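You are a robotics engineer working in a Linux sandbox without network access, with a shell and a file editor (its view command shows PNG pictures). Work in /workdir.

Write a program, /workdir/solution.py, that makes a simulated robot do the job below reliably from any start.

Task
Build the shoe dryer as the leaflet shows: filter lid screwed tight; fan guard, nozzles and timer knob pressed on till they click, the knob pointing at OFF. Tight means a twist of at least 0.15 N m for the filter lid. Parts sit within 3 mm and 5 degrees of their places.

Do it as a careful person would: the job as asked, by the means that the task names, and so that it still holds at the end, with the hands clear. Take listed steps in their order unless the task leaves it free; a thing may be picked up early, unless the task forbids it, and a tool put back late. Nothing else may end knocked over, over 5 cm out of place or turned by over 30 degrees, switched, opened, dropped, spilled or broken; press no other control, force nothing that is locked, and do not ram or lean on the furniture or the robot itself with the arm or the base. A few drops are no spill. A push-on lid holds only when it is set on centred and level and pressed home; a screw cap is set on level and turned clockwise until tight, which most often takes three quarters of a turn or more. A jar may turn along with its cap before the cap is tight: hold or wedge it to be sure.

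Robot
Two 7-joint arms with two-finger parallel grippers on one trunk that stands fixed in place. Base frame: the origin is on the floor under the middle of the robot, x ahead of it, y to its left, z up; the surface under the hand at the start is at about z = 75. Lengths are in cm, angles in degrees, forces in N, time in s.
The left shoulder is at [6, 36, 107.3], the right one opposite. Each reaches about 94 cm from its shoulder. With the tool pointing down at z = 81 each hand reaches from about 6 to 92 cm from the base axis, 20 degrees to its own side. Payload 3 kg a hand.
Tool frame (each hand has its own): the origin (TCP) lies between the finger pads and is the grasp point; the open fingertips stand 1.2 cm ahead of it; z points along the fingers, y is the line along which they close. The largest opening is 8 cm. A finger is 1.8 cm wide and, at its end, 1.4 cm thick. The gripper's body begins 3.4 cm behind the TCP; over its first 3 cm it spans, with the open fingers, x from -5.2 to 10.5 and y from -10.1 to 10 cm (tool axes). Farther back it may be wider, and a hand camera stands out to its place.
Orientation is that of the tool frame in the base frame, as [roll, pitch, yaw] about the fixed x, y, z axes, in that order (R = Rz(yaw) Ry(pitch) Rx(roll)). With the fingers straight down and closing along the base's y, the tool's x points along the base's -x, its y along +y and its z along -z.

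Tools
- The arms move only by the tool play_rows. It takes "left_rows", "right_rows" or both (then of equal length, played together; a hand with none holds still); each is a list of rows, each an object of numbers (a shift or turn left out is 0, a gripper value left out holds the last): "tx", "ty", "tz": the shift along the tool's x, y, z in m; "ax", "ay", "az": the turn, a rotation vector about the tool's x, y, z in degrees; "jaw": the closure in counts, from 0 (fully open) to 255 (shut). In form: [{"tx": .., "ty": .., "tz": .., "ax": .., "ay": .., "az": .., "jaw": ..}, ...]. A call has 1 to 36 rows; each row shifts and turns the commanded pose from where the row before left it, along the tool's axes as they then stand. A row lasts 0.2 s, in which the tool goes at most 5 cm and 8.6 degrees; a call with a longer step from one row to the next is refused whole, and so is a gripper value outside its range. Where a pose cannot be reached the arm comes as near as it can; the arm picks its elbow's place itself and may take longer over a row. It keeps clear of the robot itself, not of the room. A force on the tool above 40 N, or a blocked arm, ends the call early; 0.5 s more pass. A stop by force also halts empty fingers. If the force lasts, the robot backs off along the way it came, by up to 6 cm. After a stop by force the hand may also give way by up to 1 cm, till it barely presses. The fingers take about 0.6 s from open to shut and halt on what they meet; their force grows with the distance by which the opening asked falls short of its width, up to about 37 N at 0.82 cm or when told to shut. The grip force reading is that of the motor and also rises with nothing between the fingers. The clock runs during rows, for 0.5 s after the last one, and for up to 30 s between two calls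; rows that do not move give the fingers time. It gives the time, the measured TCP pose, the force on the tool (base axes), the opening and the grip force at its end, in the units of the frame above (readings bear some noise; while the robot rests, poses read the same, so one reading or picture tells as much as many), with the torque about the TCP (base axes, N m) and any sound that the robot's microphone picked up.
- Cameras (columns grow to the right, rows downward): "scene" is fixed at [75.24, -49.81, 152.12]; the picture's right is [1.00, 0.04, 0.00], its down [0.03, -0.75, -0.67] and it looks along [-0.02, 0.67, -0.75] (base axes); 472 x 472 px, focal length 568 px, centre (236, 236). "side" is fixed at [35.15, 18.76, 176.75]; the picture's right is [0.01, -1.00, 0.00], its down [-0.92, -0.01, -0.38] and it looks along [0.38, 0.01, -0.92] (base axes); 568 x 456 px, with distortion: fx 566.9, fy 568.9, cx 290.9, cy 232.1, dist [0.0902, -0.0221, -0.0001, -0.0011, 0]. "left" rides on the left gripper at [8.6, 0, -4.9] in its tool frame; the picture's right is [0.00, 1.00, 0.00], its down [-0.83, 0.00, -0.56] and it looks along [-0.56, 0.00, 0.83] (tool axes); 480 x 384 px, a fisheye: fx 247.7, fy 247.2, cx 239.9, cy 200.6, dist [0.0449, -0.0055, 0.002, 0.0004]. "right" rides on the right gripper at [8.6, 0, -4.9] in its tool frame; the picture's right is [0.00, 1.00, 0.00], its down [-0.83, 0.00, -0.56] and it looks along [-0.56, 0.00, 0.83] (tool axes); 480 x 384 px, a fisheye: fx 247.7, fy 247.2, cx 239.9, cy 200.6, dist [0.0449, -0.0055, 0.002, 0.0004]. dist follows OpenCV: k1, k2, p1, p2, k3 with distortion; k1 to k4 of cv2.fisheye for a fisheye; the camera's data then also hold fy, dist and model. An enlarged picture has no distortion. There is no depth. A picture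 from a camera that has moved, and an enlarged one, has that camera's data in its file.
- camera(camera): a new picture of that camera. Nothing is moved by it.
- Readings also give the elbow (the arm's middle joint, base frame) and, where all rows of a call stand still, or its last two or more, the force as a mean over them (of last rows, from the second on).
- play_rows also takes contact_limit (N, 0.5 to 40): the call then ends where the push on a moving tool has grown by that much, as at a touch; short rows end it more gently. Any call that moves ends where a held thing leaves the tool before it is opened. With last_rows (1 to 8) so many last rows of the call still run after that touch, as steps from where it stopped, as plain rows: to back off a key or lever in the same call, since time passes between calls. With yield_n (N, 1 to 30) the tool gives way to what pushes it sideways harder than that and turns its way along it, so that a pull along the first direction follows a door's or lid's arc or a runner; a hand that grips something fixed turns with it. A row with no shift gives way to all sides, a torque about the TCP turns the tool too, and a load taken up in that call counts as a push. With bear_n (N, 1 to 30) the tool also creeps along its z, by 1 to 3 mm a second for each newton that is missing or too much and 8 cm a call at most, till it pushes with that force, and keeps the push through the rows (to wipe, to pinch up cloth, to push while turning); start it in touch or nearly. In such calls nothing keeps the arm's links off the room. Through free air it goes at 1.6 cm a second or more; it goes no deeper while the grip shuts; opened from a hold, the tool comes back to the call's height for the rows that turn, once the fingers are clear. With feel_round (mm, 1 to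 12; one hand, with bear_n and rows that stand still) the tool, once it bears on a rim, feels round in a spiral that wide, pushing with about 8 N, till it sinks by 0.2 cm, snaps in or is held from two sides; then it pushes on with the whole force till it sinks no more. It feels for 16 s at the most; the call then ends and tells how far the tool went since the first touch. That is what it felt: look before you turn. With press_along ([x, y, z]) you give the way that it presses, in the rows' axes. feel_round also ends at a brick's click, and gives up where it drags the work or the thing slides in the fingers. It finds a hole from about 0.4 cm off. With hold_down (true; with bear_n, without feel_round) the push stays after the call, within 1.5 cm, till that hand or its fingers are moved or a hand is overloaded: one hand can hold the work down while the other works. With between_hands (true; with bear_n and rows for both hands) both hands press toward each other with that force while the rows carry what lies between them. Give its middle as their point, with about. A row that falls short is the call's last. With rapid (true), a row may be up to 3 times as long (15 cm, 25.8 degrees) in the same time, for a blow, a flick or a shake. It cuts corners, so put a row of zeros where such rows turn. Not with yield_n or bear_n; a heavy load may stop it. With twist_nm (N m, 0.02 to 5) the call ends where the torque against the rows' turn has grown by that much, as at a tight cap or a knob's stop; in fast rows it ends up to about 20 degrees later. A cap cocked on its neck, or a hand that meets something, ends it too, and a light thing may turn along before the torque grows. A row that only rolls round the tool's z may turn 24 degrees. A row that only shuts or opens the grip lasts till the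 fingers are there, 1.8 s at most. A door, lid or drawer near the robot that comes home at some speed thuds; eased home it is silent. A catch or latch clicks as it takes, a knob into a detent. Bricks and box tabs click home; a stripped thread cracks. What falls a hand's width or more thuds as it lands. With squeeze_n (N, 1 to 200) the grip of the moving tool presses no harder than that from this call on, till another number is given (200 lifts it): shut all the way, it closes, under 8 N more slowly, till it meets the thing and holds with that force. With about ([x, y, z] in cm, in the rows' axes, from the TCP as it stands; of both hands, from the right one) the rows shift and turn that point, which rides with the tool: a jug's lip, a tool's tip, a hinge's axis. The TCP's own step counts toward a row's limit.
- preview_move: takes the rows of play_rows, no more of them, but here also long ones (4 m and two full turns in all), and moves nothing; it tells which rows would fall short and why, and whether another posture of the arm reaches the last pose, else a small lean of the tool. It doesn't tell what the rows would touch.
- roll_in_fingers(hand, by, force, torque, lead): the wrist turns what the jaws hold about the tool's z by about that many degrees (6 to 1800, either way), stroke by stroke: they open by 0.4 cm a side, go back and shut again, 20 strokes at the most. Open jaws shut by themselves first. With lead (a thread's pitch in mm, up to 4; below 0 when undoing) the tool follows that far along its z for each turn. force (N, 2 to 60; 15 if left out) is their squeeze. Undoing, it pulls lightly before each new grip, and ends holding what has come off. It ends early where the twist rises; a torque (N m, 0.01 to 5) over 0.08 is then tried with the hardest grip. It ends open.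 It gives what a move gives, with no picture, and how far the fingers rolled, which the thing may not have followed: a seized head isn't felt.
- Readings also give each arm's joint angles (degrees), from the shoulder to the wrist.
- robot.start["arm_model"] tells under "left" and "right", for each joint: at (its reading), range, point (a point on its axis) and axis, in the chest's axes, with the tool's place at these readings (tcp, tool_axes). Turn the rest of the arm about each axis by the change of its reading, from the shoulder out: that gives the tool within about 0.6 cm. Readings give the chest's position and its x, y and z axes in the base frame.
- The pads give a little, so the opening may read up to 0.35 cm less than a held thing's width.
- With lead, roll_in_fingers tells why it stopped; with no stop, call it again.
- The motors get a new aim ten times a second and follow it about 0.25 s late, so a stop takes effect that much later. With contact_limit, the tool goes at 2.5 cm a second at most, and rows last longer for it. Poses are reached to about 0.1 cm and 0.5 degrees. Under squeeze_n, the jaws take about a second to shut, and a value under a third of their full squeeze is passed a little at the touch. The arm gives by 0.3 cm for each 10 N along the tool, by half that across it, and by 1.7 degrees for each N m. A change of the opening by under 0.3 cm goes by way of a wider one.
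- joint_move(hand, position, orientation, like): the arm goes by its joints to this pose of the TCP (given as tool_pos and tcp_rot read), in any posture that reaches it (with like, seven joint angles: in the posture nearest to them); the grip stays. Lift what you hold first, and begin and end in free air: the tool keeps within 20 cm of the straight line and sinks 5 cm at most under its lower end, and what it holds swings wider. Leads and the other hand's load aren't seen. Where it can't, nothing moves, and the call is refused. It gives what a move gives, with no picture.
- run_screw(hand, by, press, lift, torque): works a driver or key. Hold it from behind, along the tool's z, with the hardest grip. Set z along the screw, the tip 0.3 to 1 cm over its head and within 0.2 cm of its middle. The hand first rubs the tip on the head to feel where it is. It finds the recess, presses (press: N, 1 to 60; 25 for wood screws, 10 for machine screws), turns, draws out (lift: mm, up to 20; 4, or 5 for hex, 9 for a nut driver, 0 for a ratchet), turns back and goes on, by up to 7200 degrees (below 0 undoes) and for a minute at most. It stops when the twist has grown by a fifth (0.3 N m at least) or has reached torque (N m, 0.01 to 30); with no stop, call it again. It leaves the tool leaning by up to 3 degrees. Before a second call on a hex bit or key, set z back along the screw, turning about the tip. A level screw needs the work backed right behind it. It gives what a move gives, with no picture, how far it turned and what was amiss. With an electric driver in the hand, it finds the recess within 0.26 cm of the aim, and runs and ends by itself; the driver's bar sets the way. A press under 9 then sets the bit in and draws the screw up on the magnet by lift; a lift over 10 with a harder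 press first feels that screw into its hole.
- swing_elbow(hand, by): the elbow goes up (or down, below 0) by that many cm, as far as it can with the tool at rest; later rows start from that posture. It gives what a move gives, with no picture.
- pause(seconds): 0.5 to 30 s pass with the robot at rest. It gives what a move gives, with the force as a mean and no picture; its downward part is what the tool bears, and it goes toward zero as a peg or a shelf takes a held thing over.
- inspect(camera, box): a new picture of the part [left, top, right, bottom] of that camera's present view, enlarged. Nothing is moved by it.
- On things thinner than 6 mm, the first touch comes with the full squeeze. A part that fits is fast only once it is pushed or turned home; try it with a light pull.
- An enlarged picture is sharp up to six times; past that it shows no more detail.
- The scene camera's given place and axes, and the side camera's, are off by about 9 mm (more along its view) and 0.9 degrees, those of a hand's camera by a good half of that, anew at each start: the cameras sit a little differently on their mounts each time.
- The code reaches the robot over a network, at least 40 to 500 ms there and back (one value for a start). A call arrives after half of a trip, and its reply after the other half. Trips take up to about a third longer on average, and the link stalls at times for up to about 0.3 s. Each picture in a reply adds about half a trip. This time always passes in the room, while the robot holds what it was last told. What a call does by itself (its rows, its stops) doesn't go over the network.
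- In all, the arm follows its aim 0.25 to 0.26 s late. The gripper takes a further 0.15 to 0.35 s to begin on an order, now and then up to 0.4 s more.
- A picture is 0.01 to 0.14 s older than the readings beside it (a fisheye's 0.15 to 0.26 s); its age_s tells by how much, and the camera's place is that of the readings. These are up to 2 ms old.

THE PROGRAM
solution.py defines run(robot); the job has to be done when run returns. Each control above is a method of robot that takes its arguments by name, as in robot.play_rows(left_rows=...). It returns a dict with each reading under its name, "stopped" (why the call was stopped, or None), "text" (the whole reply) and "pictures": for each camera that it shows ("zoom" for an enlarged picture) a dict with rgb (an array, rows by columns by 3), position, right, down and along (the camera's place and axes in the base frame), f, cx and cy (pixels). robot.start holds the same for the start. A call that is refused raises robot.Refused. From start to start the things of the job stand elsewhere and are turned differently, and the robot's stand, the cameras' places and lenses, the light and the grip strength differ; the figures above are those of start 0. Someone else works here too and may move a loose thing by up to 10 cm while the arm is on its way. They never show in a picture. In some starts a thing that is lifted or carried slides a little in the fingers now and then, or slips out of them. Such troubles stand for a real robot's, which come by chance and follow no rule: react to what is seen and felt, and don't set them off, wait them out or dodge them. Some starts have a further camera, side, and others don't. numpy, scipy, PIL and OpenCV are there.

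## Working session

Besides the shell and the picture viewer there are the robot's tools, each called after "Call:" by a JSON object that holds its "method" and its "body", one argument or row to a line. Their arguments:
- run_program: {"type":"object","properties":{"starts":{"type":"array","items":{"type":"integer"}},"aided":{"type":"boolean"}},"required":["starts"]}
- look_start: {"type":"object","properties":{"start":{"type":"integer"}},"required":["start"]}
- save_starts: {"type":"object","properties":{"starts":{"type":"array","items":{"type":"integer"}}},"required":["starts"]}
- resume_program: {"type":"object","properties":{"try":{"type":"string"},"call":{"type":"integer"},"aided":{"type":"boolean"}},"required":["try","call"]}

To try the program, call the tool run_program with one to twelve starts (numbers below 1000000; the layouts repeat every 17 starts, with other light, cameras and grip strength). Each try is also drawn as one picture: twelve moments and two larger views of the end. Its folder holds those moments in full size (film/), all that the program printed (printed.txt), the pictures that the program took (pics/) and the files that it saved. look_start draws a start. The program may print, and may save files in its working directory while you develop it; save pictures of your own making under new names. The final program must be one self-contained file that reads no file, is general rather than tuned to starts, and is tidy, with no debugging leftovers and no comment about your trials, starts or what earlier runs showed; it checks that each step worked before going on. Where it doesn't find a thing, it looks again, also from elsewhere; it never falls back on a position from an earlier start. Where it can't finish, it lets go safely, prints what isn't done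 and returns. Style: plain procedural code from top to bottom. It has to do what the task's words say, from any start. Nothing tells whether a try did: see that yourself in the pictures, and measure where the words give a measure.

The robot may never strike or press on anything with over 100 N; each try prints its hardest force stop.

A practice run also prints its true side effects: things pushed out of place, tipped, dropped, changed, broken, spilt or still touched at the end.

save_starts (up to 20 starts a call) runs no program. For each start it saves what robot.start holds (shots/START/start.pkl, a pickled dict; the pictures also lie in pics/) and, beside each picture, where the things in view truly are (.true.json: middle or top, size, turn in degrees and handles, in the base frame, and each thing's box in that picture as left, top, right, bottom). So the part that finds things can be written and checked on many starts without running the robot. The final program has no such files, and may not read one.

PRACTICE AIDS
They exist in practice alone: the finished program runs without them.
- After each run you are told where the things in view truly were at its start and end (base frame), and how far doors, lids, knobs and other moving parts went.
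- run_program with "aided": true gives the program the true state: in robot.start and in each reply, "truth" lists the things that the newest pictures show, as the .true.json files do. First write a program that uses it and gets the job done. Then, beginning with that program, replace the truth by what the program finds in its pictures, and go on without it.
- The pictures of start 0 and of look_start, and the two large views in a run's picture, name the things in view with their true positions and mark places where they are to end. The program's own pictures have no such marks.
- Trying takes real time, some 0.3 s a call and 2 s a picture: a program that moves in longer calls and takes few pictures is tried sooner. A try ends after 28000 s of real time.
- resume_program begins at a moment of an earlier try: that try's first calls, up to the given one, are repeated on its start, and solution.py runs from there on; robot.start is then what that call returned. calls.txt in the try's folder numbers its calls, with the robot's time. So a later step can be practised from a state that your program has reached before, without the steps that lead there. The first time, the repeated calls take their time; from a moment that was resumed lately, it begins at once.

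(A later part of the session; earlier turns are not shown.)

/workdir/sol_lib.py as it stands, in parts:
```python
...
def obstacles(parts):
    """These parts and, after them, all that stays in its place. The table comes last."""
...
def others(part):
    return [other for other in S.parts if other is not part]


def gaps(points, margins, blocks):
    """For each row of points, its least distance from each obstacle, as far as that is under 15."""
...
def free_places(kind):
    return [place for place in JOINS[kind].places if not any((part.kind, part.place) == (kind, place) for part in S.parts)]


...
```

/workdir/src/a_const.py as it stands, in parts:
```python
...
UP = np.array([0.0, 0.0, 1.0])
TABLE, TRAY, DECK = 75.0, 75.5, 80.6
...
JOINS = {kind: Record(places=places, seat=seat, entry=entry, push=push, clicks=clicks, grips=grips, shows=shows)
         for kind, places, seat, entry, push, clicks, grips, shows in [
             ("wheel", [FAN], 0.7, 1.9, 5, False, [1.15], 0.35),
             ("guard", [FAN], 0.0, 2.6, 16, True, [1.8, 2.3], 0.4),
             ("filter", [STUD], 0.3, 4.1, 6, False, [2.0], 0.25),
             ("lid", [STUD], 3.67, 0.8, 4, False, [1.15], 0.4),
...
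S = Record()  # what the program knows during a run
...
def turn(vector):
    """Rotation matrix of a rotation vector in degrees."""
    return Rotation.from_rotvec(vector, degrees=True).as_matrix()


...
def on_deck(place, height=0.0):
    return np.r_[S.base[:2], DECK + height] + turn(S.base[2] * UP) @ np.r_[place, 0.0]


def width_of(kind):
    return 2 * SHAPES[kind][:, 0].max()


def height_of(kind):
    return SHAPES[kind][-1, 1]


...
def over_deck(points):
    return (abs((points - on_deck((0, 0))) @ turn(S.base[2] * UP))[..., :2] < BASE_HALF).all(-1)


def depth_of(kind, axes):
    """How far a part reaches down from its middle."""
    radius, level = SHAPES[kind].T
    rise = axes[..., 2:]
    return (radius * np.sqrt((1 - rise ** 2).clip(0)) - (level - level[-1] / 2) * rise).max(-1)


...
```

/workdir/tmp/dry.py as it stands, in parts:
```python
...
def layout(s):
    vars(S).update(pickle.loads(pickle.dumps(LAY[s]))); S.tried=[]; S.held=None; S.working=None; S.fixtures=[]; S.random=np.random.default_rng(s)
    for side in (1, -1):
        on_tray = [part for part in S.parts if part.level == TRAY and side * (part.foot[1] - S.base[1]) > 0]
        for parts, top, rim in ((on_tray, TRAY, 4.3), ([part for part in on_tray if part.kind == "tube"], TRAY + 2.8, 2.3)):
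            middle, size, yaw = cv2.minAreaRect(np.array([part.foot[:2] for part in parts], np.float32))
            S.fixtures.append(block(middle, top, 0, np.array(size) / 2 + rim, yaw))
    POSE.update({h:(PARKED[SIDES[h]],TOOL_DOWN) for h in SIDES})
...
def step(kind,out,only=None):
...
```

```bash
cd /workdir; cat dev.py build.py lg.py tmp/dry.py tmp/ld.py; ls runs | tail -30; ls tmp
```

```text
# ================================================================ development only
import pickle as _pk, traceback as _tb
np.set_printoptions(precision=2, suppress=True, linewidth=200)
_L = open('log.txt', 'w'); _D = []; _T = Record(truth=[], n=0)
_NM = {'fan wheel':'wheel','fan guard':'guard','air filter':'filter','air tube':'tube','drip collar':'collar','nozzle':'nozzle'}
def _log(*a):
    print(f"{S.reply['clock']:6.1f} #{_T.n}", *a, file=_L, flush=True)
def _true(kind, foot, axis):
    mid = foot + height_of(kind) / 2 * axis
    c = [t for t in _T.truth if _NM.get(t['name']) == kind]
    if not c: return ''
    t = min(c, key=lambda t: np.linalg.norm(mid - t['centre']))
    return f"est-true {mid - t['centre']} tilt est {angle_between(axis, UP):.1f} true {t['tilt']}"
class _Robot:
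    def __init__(s, r): s.r = r; s.start = r.start; s.Refused = r.Refused
    def __getattr__(s, name):
        def f(**k):
            r = getattr(s.r, name)(**k); _T.n += 1
            if r.get('pictures'):
                _T.truth = r.get('truth', []); _T.raw = list(r['pictures'].values())[0]
            if name not in ('camera', 'inspect', 'pause', 'preview_move'):
                h = k.get('hand') or ('left' if 'left_rows' in k else 'right')
                o = {a: b for a, b in k.items() if not a.endswith('_rows') and a not in ('press_along', 'hand')}
                ex = [l for l in r['text'].split('\n') if not l.startswith(('stop', 'clock', 'left', 'right', 'chest'))]
                rows = k.get(h + '_rows', [])
                if name == 'swing_elbow': o['elbow'] = r[h + '_elbow']
                if set(o) - {'contact_limit'} or r['stopped'] or ex or (len(rows) == 1 and set(rows[0]) == {'jaw'}):
                    _log('   ', name[:4], h[0], len(rows), o, np.array(r[h + '_tool_pos']), np.array(r[h + '_tcp_rot']), 'F', np.array(r[h + '_contact_force']), 'open', r[h + '_opening'], (r['stopped'] or '')[:110], ex or '')
            return r
        return f
def _wrap(name, after=None, before=None):
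    f = globals()[name]
    def g(*a, **k):
        if before: before(*a, **k)
        out = f(*a, **k)
        if after: after(out, *a, **k)
        return out
    globals()[name] = g
def _keep(pic, *a, **k):
    raw = dict(_T.raw); raw['rgb'] = cv2.imencode('.png', raw['rgb'])[1]
    _D.append(_pk.dumps(dict(n=_T.n, raw=raw, hand=pic.hand, tool=pic.tool, opening=opening_of(pic.hand), truth=_T.truth,
                   S={k: v for k, v in vars(S).items() if k not in ('robot', 'reply')})))
_wrap('look', _keep); _wrap('look_closely', _keep)
def _plan(p, *a, **k):
    q = p.pick; _log('PLAN', q.part.kind, q.hand, 'at', q.middle, '' if q.part.axis[2] > .999 else q.part.axis, 'spin %.0f' % lean_and_spin(q.axes)[1], 'tilt %.0f' % -np.degrees(np.arcsin(q.axes[2, 0])), 'roll %.0f' % np.degrees(np.arcsin(q.axes[2, 1])), 'open %.1f' % q.opening, 'cost %.1f' % q.cost, 'to', p.goal.place, p.goal.foot, p.goal.leans, '' if q.square else 'LOOSE')
_wrap('transfer', before=_plan)
def _found(*a):
    _log('FOUND', 'base', S.base, 'leaflet', S.leaflet, 'wall %.1f' % S.wall, [f"{p.kind[:2]} {p.foot[0]:.1f} {p.foot[1]:.1f} {p.foot[2]:.1f}" + ('' if p.axis[2] > .999 else str(p.axis)) for p in S.parts if p.place is None], 'missing', [k for k in JOINS if missing(k)])
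_wrap('find_standing_parts', _found); _wrap('survey', _found)
_wrap('search_anyhow', lambda o, pics, kind, *a: _log('  search', kind, ['%.2f %s %s' % (r, (f + height_of(kind) / 2 * ax).round(1), ax.round(1)) for r, f, ax in o]))
_wrap('study', lambda o, g: _log('  STUDY', g.kind, middle_of(g.kind, g), 'best', middle_of(g.kind, _T.best), _T.best.axis, 'share %.2f' % _T.best.share, _T.best.support, 'TAKEN' if len(S.parts) > _T.np else 'no', _true(g.kind, _T.best.foot, _T.best.axis)), lambda g: vars(_T).update(np=len(S.parts), best=None))
_wrap('fit_freely', lambda o, *a: (getattr(_T, 'best', None) is None or o.support > _T.best.support) and vars(_T).update(best=o))
_wrap('fit', lambda o, pics, kind, foot, axis, *a, **k: len(pics) == 1 and not (S.held and S.held.part.kind == kind) and _log('  fit', kind, o.foot, 'moved', o.foot - foot, 'turned %.1f' % angle_between(axis, o.axis), 'share %.2f' % o.share, _true(kind, o.foot, o.axis)))
_wrap('fit_base', lambda o, *a, **k: _log('  base', S.base, 'share %.2f' % o))
_wrap('find_arrow', lambda o, *a: _log('  arrow %.1f' % (np.degrees(np.arctan2(o[0][1], o[0][0])) - S.base[2]), 'match %.2f' % o[1]))
_wrap('place_option', lambda o, hand, hold, goal, near=None: near is not None and _log('  place', o.position, 'spin %.0f' % lean_and_spin(o.axes)[1], 'tilt %.0f' % -np.degrees(np.arcsin(o.axes[2, 0])), 'axis', o.axes @ hold.axis, 'cost %.1f' % o.cost, 'goal', goal.foot))
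_wrap('travel', lambda o, hand, p, R, *a: _log('  travelled', hand, p, 'err', tool(hand)[0] - p, '%.1f' % np.degrees(Rotation.from_matrix(R.T @ tool(hand)[1]).magnitude()), np.array(S.reply[hand + '_joint angles']).round()))
_wrap('let_go', before=lambda hand, *a: _log('  let go', held_pose(hand)[0], 'clicked', S.clicked))
_wrap('check_hold', lambda o, pic: _log('  hold', S.held.part.kind, 'changed', S.held.foot - _T.foot, 'turned %.1f' % angle_between(S.held.axis, _T.axis), 'share %.2f' % o, _true(S.held.part.kind, *held_pose(pic.hand))), lambda pic: vars(_T).update(foot=S.held.foot, axis=S.held.axis))
_wrap('steer', lambda o, hand, p, R, point, away, stages, tol: _log('  steered', 'touch' if o else '', 'calls', _T.n - _T.n0, 'err', tool(hand)[0] + tool(hand)[1] @ point - p - R @ point), lambda *a: vars(_T).update(n0=_T.n))
_wrap('engage', lambda o, hand, goal, pose: _log('  engaged', held_pose(hand)[0] - goal.foot))
_wrap('press_home', lambda o, hand, goal: _log('  home', held_pose(hand)[0] - goal.foot))
_Mishap = Mishap
class Mishap(_Mishap):
    def __init__(s, m): super().__init__(m); _log('MISHAP', m)
class _Stop(Exception): pass
_run = run
def run(robot):
    try: _run(_Robot(robot))
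    except _Stop: pass
    except Exception: _tb.print_exc(); _tb.print_exc(file=_L)
    finally:
        _pk.dump(_D, open('data.pkl', 'wb')); _log('END'); _L.close()
"""build.py [dev|final] ; build.py resume RUN CALL SNIPPET_FILE"""
import glob,sys,pickle,base64
src=''.join(open(f).read() for f in sorted(glob.glob('/workdir/src/[a-z]_*.py')))
open('/workdir/sol_lib.py','w').write(src)
dev=open('/workdir/dev.py').read()
if 'dev' in sys.argv: open('/workdir/solution.py','w').write(src+dev+''.join(open(f).read() for f in sys.argv[2:]))
if 'final' in sys.argv: open('/workdir/solution.py','w').write(src)
if 'resume' in sys.argv:
    run,n,snip=sys.argv[2],int(sys.argv[3]),open(sys.argv[4]).read()
    D=[pickle.loads(d) for d in pickle.load(open(f'/workdir/runs/{run}/data.pkl','rb'))]
    d=[d for d in D if d['n']<=n][-1]; print('state of call',d['n'])
    open('/workdir/solution.py','w').write(src+dev+f'''
import base64 as _b64
def _run(robot):
    vars(S).update(_pk.loads(_b64.b64decode({base64.b64encode(pickle.dumps(d['S']))!r})))
    S.robot, S.reply, _T.n = robot, robot.start, {n}
    if 'left_tool_pos' not in S.reply: S.reply = robot.r.pause(seconds=0.5); _T.n += 1
    _go()
'''+snip)
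import sys,re
f,a,b=sys.argv[1],float(sys.argv[2]),float(sys.argv[3]); skip=sys.argv[4].split(',') if len(sys.argv)>4 else []
for l in open(f'/workdir/runs/{f}/log.txt'):
    try: t=float(l.split()[0])
    except: continue
    if not a<=t<=b or any(s in l for s in skip): continue
    l=re.sub(r'stopped in row (\d+) \(\w+ hand\): ',r'STOP\1 ',l); l=re.sub(r'the force on the tool changed.*?(\[|$)',r'touch \1',l); l=re.sub('; the commanded.*','',l)
    l=re.sub(r'\s+',' ',l).replace('[ ','[').replace(' ]',']').replace("'",'').replace('contact_limit','cl').replace('est-true','e')
    print(l[:230])
# kinematic dry run of planner and routes over the layouts; "stray" mode drops a part at random
from ld import *
import json,os
LAY=pickle.load(open('/workdir/tmp/layouts.pkl','rb')) if os.path.exists('/workdir/tmp/layouts.pkl') else None
def layout(s):
    vars(S).update(pickle.loads(pickle.dumps(LAY[s]))); S.tried=[]; S.held=None; S.working=None; S.fixtures=[]; S.random=np.random.default_rng(s)
    for side in (1, -1):
        on_tray = [part for part in S.parts if part.level == TRAY and side * (part.foot[1] - S.base[1]) > 0]
        for parts, top, rim in ((on_tray, TRAY, 4.3), ([part for part in on_tray if part.kind == "tube"], TRAY + 2.8, 2.3)):
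            middle, size, yaw = cv2.minAreaRect(np.array([part.foot[:2] for part in parts], np.float32))
            S.fixtures.append(block(middle, top, 0, np.array(size) / 2 + rim, yaw))
    POSE.update({h:(PARKED[SIDES[h]],TOOL_DOWN) for h in SIDES})
def way(hand,end,opening):
    S.reply={hand+'_opening':opening}
    if S.working not in (hand,None):
        o=S.working; S.working=None; h=S.held; S.held=None; way(o,(PARKED[SIDES[o]],TOOL_DOWN),opening); S.held=h; S.reply={hand+'_opening':opening}
    S.working=hand
    r=route(hand,POSE[hand],end,*bulk(hand,opening)); POSE[hand]=end; return len(r)
def tl(R): return -np.degrees(np.arcsin(R[2,0]))
def desc(pl):
    pk=pl.pick; return f"{pk.part.kind[:2]}{'>%d'%pl.goal.leans[0] if pl.goal.place is None else ''}{'' if pk.square else 'L'} {pk.hand[0]}{lean_and_spin(pk.axes)[1]:.0f}/{tl(pk.axes):.0f}:{pk.cost:.1f}"
POSE={}
def step(kind,out,only=None):
    S.tried=[]
    for k in range(7):
        place=free_places(kind)[0]; g=goal_for(kind,place)
        try:
            pl=plan_transfer(only or [p for p in S.parts if p.kind==kind and p.place is None],g); pk=pl.pick; p=pk.part; out.append(desc(pl)); S.tried.append(pk)
            way(pk.hand,(pk.position+HOVER*UP,pk.axes),pk.opening)
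            S.held=hold_of(pk,pk.position,pk.axes)
            o=place_option(pk.hand,S.held,pl.goal); out[-1]+=f" @{tl(o.axes):.0f}:{o.cost:.1f}"
            way(pk.hand,(o.position+pl.goal.rise*UP+unit(o.axes[:,0]*[1,1,0])*2.5*(p.kind=='tube' and pl.goal is g),o.axes),width_of(p.kind))
            p.arrow=o.axes@S.held.arrow; POSE[pk.hand]=(o.position+HOVER*UP,o.axes); ax=o.axes@S.held.axis; S.held=None
        except Mishap as e:
            out.append('!!'+str(e)); S.held=None
            if 'no way to take' in str(e): return False
            continue
        p.axis=unit(ax*([1,1,0] if pl.goal.leans[0]==90 else UP)); p.foot=pl.goal.foot+depth_of(p.kind,p.axis)*UP-height_of(p.kind)/2*p.axis; p.level=pl.goal.foot[2]
        if pl.goal is g:
            p.place=place; p.foot=on_deck(place,JOINS[kind].seat); return True
    return False
if __name__=='__main__':
  for s in map(int,sys.argv[1:]):
    layout(s); t0=time.time(); out=[]
    for kind in JOINS:
        while free_places(kind) and step(kind,out): pass
    print(s,'|'.join(o for o in out if '>' in o or '!' in o or float(o.split(':')[1].split()[0])>3),round(time.time()-t0),flush=True)
import sys,time,pickle; sys.path.insert(0,'/workdir')
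from sol_lib import *
import sol_lib
np.set_printoptions(precision=2, suppress=True, linewidth=170)
NM={'fan wheel':'wheel','fan guard':'guard','air filter':'filter','air tube':'tube','drip collar':'collar','nozzle':'nozzle'}
def shots(run): return {d['n']:d for d in map(pickle.loads,pickle.load(open(f'/workdir/runs/{run}/data.pkl','rb')))}
def use(d):
    vars(S).update(pickle.loads(pickle.dumps(d['S'])))
def pic_of(d,state=True):
    if state: use(d)
    raw=dict(d['raw']); raw['rgb']=cv2.imdecode(raw['rgb'],1)
    return develop(raw,d['hand'],d['tool'],d['opening'])
def true_near(d,kind,p):
    c=[t for t in d['truth'] if NM.get(t['name'])==kind]
    return min(c,key=lambda t:np.linalg.norm(np.array(t['centre'])-p))
007_start0
008_start1
008_start10
008_start11
008_start15
008_start3
008_start4
008_start6
008_start8
009_start0
009_start3
009_start5
010_start17
010_start18
010_start21
010_start31
011_start40
011_start41
011_start42
011_start43
011_start44
011_start45
011_start46
011_start47
011_start49
011_start50
011_start53
011_start54
012_start47
013_start54
P.pkl
P3.pkl
P4.pkl
a.png
arm.py
b.png
ba2.py
ba3.py
ba4.py
ba_base.py
dbg.py
dry.py
lay.py
layouts.pkl
ld.py
m.png
o1.txt
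o2.txt
ov.py
s1.py
src_old
src_v1
src_v2
src_v3
t1.py
t10.py
t11.py
t12.py
t13.py
t14.py
t15.py
t16.py
t17.py
t18.py
t19.py
t2.py
t20.py
t21.py
t22.py
t23.py
t24.py
t25.py
t3.py
t4.py
t5.py
t6.py
t7.py
t8.py
t9.py
top.py
u1.py
u2.py
u3.py
u4.py
u5.py
v1.py
x.txt
```

```bash
cd /workdir; export OMP_NUM_THREADS=1; python3 build.py dev; cat > tmp/dry2.py <<'EOF'
# random strays: can the planner recover?
from dry import *
import collections
seed=int(sys.argv[1]); N=int(sys.argv[2]); rng=np.random.default_rng(seed); kinds=list(JOINS); res=collections.Counter()
for it in range(N):
    s=rng.integers(17); layout(s); kind=kinds[rng.integers(8)]; k=rng.integers(len(JOINS[kind].places))
    for kk in kinds:
        ps=[p for p in S.parts if p.kind==kk]
        for j,(p,place) in enumerate(zip(ps,JOINS[kk].places)):
            if kk==kind and j==k: break
            p.place=place; p.foot=on_deck(place,JOINS[kk].seat)
        if kk==kind: break
    part=[p for p in S.parts if p.kind==kind and p.place is None][0]
    mode=rng.choice(['up','lie','inv']) if kind!='tube' else 'lie'
    if kind=='nozzle' and mode=='inv': mode='lie'
    if kind=='filter' and mode=='inv': mode='lie'
    if mode=='lie' and kind in('wheel','collar','lid') and rng.random()<0.7: mode='inv'
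    a=rng.uniform(0,6.28); axis={'up':UP,'inv':-UP,'lie':np.array([np.cos(a),np.sin(a),0])}[mode]
    for _ in range(1000):
        t=rng.random(); p=(1-t)*part.foot+t*on_deck(free_places(kind)[0])+rng.normal(0,6,3)
        lev=DECK if over_deck(p) else TABLE
        mid=np.r_[p[:2],lev+depth_of(kind,axis)]
        spine=mid+np.outer(np.linspace(-.5,.5,7)*height_of(kind)*(mode=='lie'),axis)
        bl=obstacles(others(part))[:-1]; bl=bl[bl[:,2]>lev+0.6]
        flat=spine*[1,1,0]+[0,0,lev+0.1]
        if gaps(flat[None],np.full(7,width_of(kind)/2),bl).min()>0.0 and 40<p[0] and -20<p[1]<62 and (lev==TABLE or over_deck(spine[2:5]).all()): break
    part.foot=mid-height_of(kind)/2*axis; part.axis=axis; part.level=lev
    out=[]; t0=time.time(); ok=step(kind,out,[part])
    res[kind,mode,ok]+=1
    print('OK ' if ok else 'BAD',s,kind,k,mode,mid.round(1),'rel',((mid-on_deck((0,0)))@turn(S.base[2]*UP)).round(1),'%.0f'%np.degrees(a),'|'.join(out),round(time.time()-t0),flush=True)
print(sorted(res.items()))
EOF
cd tmp; nohup python3 dry2.py 1 120 > d1.txt 2>&1 &
sleep 1; echo started
```

```text
started
```

Call:
{"method": "run_program", "body": {
  "starts": [45,47,54,42],
  "aided": true
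}}

```text
start 45: the program ran to its end; ended at 62 s after 38 calls; force stops 0; side effects: none; picture: runs/014_start45/film.png
truly, at the start (base frame, cm): dryer base middle [78.8, 22.6, 80.0], turned -92.0 degrees; air tube middle [86.9, 51.7, 83.0], turned -93.0 degrees; drip collar middle [79.6, 56.7, 76.3], turned -93.0 degrees; air tube middle [83.2, -9.5, 83.0], turned -90.0 degrees; drip collar middle [75.7, -4.9, 76.3], turned -90.0 degrees; air tube middle [87.1, 57.9, 83.0], turned -93.0 degrees; drip collar middle [79.2, 47.5, 76.3], turned -93.0 degrees; air tube middle [83.2, -15.7, 83.0], turned -90.0 degrees; drip collar middle [75.7, -14.1, 76.3], turned -90.0 degrees; fan wheel middle [64.3, 48.1, 76.2], turned -93.0 degrees; air filter middle [60.8, -4.8, 77.0], turned -90.0 degrees; nozzle middle [71.6, 57.0, 78.2], turned -93.0 degrees; nozzle middle [67.7, -4.9, 78.2], turned -90.0 degrees; nozzle middle [71.2, 47.8, 78.2], turned -93.0 degrees; nozzle middle [67.7, -14.1, 78.2], turned -90.0 degrees; fan guard middle [64.7, 57.3, 76.9], turned -93.0 degrees
truly, at the end (base frame, cm): dryer base middle [78.8, 22.6, 80.0], turned -92.0 degrees; air tube middle [86.9, 51.7, 83.0], turned -93.0 degrees; drip collar middle [79.6, 56.7, 76.3], turned -93.0 degrees; air tube middle [83.2, -9.5, 83.0], turned -90.0 degrees; drip collar middle [75.7, -4.9, 76.3], turned -90.0 degrees; air tube middle [87.1, 57.9, 83.0], turned -93.0 degrees; drip collar middle [79.2, 47.5, 76.3], turned -93.0 degrees; air tube middle [83.2, -15.7, 83.0], turned -90.0 degrees; drip collar middle [75.7, -14.1, 76.3], turned -90.0 degrees; fan wheel middle [64.3, 48.1, 76.2], turned -93.0 degrees; air filter middle [60.8, -4.8, 77.0], turned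 -90.0 degrees; nozzle middle [71.6, 57.0, 78.2], turned -93.0 degrees; nozzle middle [67.7, -4.9, 78.2], turned -90.0 degrees; nozzle middle [71.2, 47.8, 78.2], turned -93.0 degrees; nozzle middle [67.7, -14.1, 78.2], turned -90.0 degrees; fan guard middle [64.7, 57.3, 76.9], turned -93.0 degrees
Trying again, as no clear way for the right arm.
Trying again, as no clear way for the right arm.
Trying again, as no clear way for the right arm.
Trying again, as no clear way for the right arm.
Trying again, as no clear way for the right arm.
Trying again, as no clear way for the right arm.
Trying again, as no clear way for the right arm.
Trying again, as no clear way for the right arm.
Trying again, as no clear way for the right arm.
Trying again, as no clear way for the right arm.
Trying again, as no clear way for the right arm.
Trying again, as no clear way for the right arm.
Trying again, as no clear way for the right arm.
Trying again, as no clear way for the right arm.
Trying again, as no clear way for the right arm.
Trying again, as no clear way for the right arm.
Trying again, as no clear way for the right arm.
Trying again, as no clear way for the right arm.
Trying again, as no clear way for the right arm.
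Trying again, as no clear way for the right arm.
Giving up, as the wheel could not be fitted.
Not fitted: 1 wheel, 1 guard, 1 filter, 1 lid, 1 knob, 4 tube, 4 collar, 4 nozzle.

start 47: the program ran to its end; ended at 377 s after 187 calls; force stops 0; side effects: none; picture: runs/014_start47/film.png
truly, at the start (base frame, cm): dryer base middle [69.9, 23.1, 80.0], turned -93.0 degrees; air tube middle [80.3, 52.4, 83.0], turned -92.0 degrees; drip collar middle [73.0, 57.3, 76.3], turned -92.0 degrees; air tube middle [80.4, -5.4, 83.0], turned -85.0 degrees; drip collar middle [72.5, -1.5, 76.3], turned -85.0 degrees; air tube middle [80.5, 58.6, 83.0], turned -92.0 degrees; drip collar middle [72.6, 48.1, 76.3], turned -92.0 degrees; air tube middle [81.0, -11.6, 83.0], turned -85.0 degrees; drip collar middle [73.4, -10.7, 76.3], turned -85.0 degrees; fan wheel middle [57.7, 48.8, 76.2], turned -92.0 degrees; air filter middle [57.7, -2.9, 77.0], turned -85.0 degrees; nozzle middle [65.0, 57.7, 78.2], turned -92.0 degrees; nozzle middle [64.5, -2.3, 78.2], turned -85.0 degrees; nozzle middle [64.6, 48.5, 78.2], turned -92.0 degrees; nozzle middle [65.4, -11.4, 78.2], turned -85.0 degrees; fan guard middle [58.1, 57.9, 76.9], turned -92.0 degrees
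truly, at the end (base frame, cm): dryer base middle [69.9, 23.1, 80.0], turned -93.0 degrees; air tube middle [80.3, 52.4, 83.0], turned -92.0 degrees; drip collar middle [73.0, 57.3, 76.3], turned -92.0 degrees; air tube middle [45.0, 14.9, 82.5], turned -43.0 degrees; drip collar middle [72.5, -1.5, 76.3], turned -85.0 degrees; air tube middle [80.5, 58.6, 83.0], turned -92.0 degrees; drip collar middle [72.6, 48.1, 76.3], turned -92.0 degrees; air tube middle [81.0, -11.6, 83.0], turned -85.0 degrees; drip collar middle [73.4, -10.7, 76.3], turned -85.0 degrees; fan wheel middle [75.1, 22.9, 82.0], turned -116.0 degrees; air filter middle [65.1, 27.3, 82.4], turned -121.0 degrees; nozzle middle [65.0, 57.7, 78.2], turned -92.0 degrees; nozzle middle [64.5, -2.3, 78.2], turned -85.0 degrees; nozzle middle [64.6, 48.5, 78.2], turned -92.0 degrees; nozzle middle [65.4, -11.4, 78.2], turned -85.0 degrees; fan guard middle [75.1, 22.9, 82.0], turned -176.0 degrees
Trying again, as the knob slipped out.
Trying again, as no clear way for the right arm.
Trying again, as no clear way for the right arm.
Trying again, as no clear way for the right arm.
Trying again, as no clear way for the right arm.
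Trying again, as no clear way for the right arm.
Trying again, as no clear way for the right arm.
Trying again, as no clear way for the right arm.
Trying again, as no clear way for the right arm.
Trying again, as no clear way for the right arm.
Trying again, as no clear way for the right arm.
Trying again, as no clear way for the right arm.
Trying again, as no clear way for the right arm.
Trying again, as no clear way for the right arm.
Trying again, as no clear way for the right arm.
Trying again, as no clear way for the right arm.
Trying again, as no clear way for the right arm.
Trying again, as no clear way for the right arm.
Trying again, as no clear way for the right arm.
Giving up, as the knob could not be fitted.
Not fitted: 1 knob, 4 tube, 4 collar, 4 nozzle.

start 54: the program ran to its end; ended at 365 s after 204 calls; force stops 0; side effects: none; picture: runs/014_start54/film.png
truly, at the start (base frame, cm): dryer base middle [70.0, 21.7, 80.0], turned -88.0 degrees; air tube middle [82.4, 52.1, 83.0], turned -92.0 degrees; drip collar middle [75.1, 57.0, 76.3], turned -92.0 degrees; air tube middle [79.3, -6.8, 83.0], turned -83.0 degrees; drip collar middle [71.3, -3.2, 76.3], turned -83.0 degrees; air tube middle [82.6, 58.3, 83.0], turned -92.0 degrees; drip collar middle [74.7, 47.8, 76.3], turned -92.0 degrees; air tube middle [80.0, -13.0, 83.0], turned -83.0 degrees; drip collar middle [72.4, -12.3, 76.3], turned -83.0 degrees; fan wheel middle [59.8, 48.3, 76.2], turned -92.0 degrees; air filter middle [56.5, -4.9, 77.0], turned -83.0 degrees; nozzle middle [67.1, 57.3, 78.2], turned -92.0 degrees; nozzle middle [63.3, -4.1, 78.2], turned -83.0 degrees; nozzle middle [66.7, 48.1, 78.2], turned -92.0 degrees; nozzle middle [64.4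, -13.2, 78.2], turned -83.0 degrees; fan guard middle [60.2, 57.5, 76.9], turned -92.0 degrees
truly, at the end (base frame, cm): dryer base middle [70.0, 21.7, 80.0], turned -88.0 degrees; air tube middle [82.4, 52.1, 83.0], turned -92.0 degrees; drip collar middle [75.1, 57.0, 76.3], turned -92.0 degrees; air tube middle [79.3, -6.8, 83.0], turned -83.0 degrees; drip collar middle [71.3, -3.2, 76.3], turned -83.0 degrees; air tube middle [82.6, 58.3, 83.0], turned -92.0 degrees; drip collar middle [74.7, 47.8, 76.3], turned -92.0 degrees; air tube middle [80.0, -13.0, 83.0], turned -83.0 degrees; drip collar middle [72.4, -12.3, 76.3], turned -83.0 degrees; fan wheel middle [75.2, 21.9, 82.0], turned 175.0 degrees; air filter middle [64.8, 25.6, 82.4], turned -113.0 degrees; nozzle middle [67.1, 57.3, 78.2], turned -92.0 degrees; nozzle middle [63.3, -4.1, 78.2], turned -83.0 degrees; nozzle middle [66.7, 48.1, 78.2], turned -92.0 degrees; nozzle middle [64.4, -13.2, 78.2], turned -83.0 degrees; fan guard middle [75.2, 21.9, 82.0], turned -158.0 degrees
Trying again, as the lid slipped out.
Trying again, as no clear way for the right arm.
Trying again, as no clear way for the right arm.
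Trying again, as no clear way for the right arm.
Trying again, as no clear way for the right arm.
Trying again, as no clear way for the right arm.
Trying again, as no clear way for the right arm.
Trying again, as no clear way for the right arm.
Trying again, as no clear way for the right arm.
Trying again, as no clear way for the right arm.
Trying again, as no clear way for the right arm.
Trying again, as no clear way for the right arm.
Trying again, as no clear way for the right arm.
Trying again, as no clear way for the right arm.
Trying again, as no clear way for the right arm.
Trying again, as no clear way for the right arm.
Trying again, as no clear way for the right arm.
Trying again, as no clear way for the right arm.
Trying again, as no clear way for the right arm.
Trying again, as there is no way to take the lid.
Giving up, as the lid could not be fitted.
Not fitted: 1 lid, 1 knob, 4 tube, 4 collar, 4 nozzle.

start 42: the program ran to its end; ended at 1084 s after 640 calls; force stops 0; side effects: none; picture: runs/014_start42/film.png
truly, at the start (base frame, cm): dryer base middle [77.5, 21.4, 80.0], turned -90.0 degrees; air tube middle [83.9, 48.7, 83.0], turned -89.0 degrees; drip collar middle [76.3, 53.2, 76.3], turned -89.0 degrees; air tube middle [87.2, -10.5, 83.0], turned -89.0 degrees; drip collar middle [79.6, -6.1, 76.3], turned -89.0 degrees; air tube middle [83.8, 54.9, 83.0], turned -89.0 degrees; drip collar middle [76.4, 44.0, 76.3], turned -89.0 degrees; air tube middle [87.3, -16.7, 83.0], turned -89.0 degrees; drip collar middle [79.8, -15.2, 76.3], turned -89.0 degrees; fan wheel middle [61.5, 43.8, 76.2], turned -89.0 degrees; air filter middle [64.7, -6.3, 77.0], turned -89.0 degrees; nozzle middle [68.3, 53.1, 78.2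], turned -89.0 degrees; nozzle middle [71.6, -6.2, 78.2], turned -89.0 degrees; nozzle middle [68.4, 43.9, 78.2], turned -89.0 degrees; nozzle middle [71.8, -15.4, 78.2], turned -89.0 degrees; fan guard middle [61.4, 53.0, 76.9], turned -89.0 degrees
truly, at the end (base frame, cm): dryer base middle [77.5, 21.4, 80.0], turned -90.0 degrees; air tube middle [83.4, 9.2, 88.1], turned -143.0 degrees; drip collar middle [83.4, 9.2, 83.9], turned 89.0 degrees; air tube middle [71.8, 9.2, 88.1], turned -155.0 degrees; drip collar middle [71.8, 9.2, 83.9], turned -82.0 degrees; air tube middle [71.6, 33.5, 88.1], turned -143.0 degrees; drip collar middle [83.2, 33.6, 83.9], turned -11.0 degrees; air tube middle [83.2, 33.6, 88.1], turned 103.0 degrees; drip collar middle [71.6, 33.5, 83.9], turned -167.0 degrees; fan wheel middle [82.6, 21.4, 82.0], turned -90.0 degrees; air filter middle [72.4, 25.3, 82.4], turned -77.0 degrees; nozzle middle [83.2, 33.6, 96.9], turned -54.0 degrees; nozzle middle [83.3, 9.2, 96.9], turned -52.0 degrees; nozzle middle [71.7, 9.2, 96.9], turned -149.0 degrees; nozzle middle [71.5, 33.6, 96.9], turned -71.0 degrees; fan guard middle [82.7, 21.4, 82.0], turned 132.0 degrees
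The shoe dryer is built.
```

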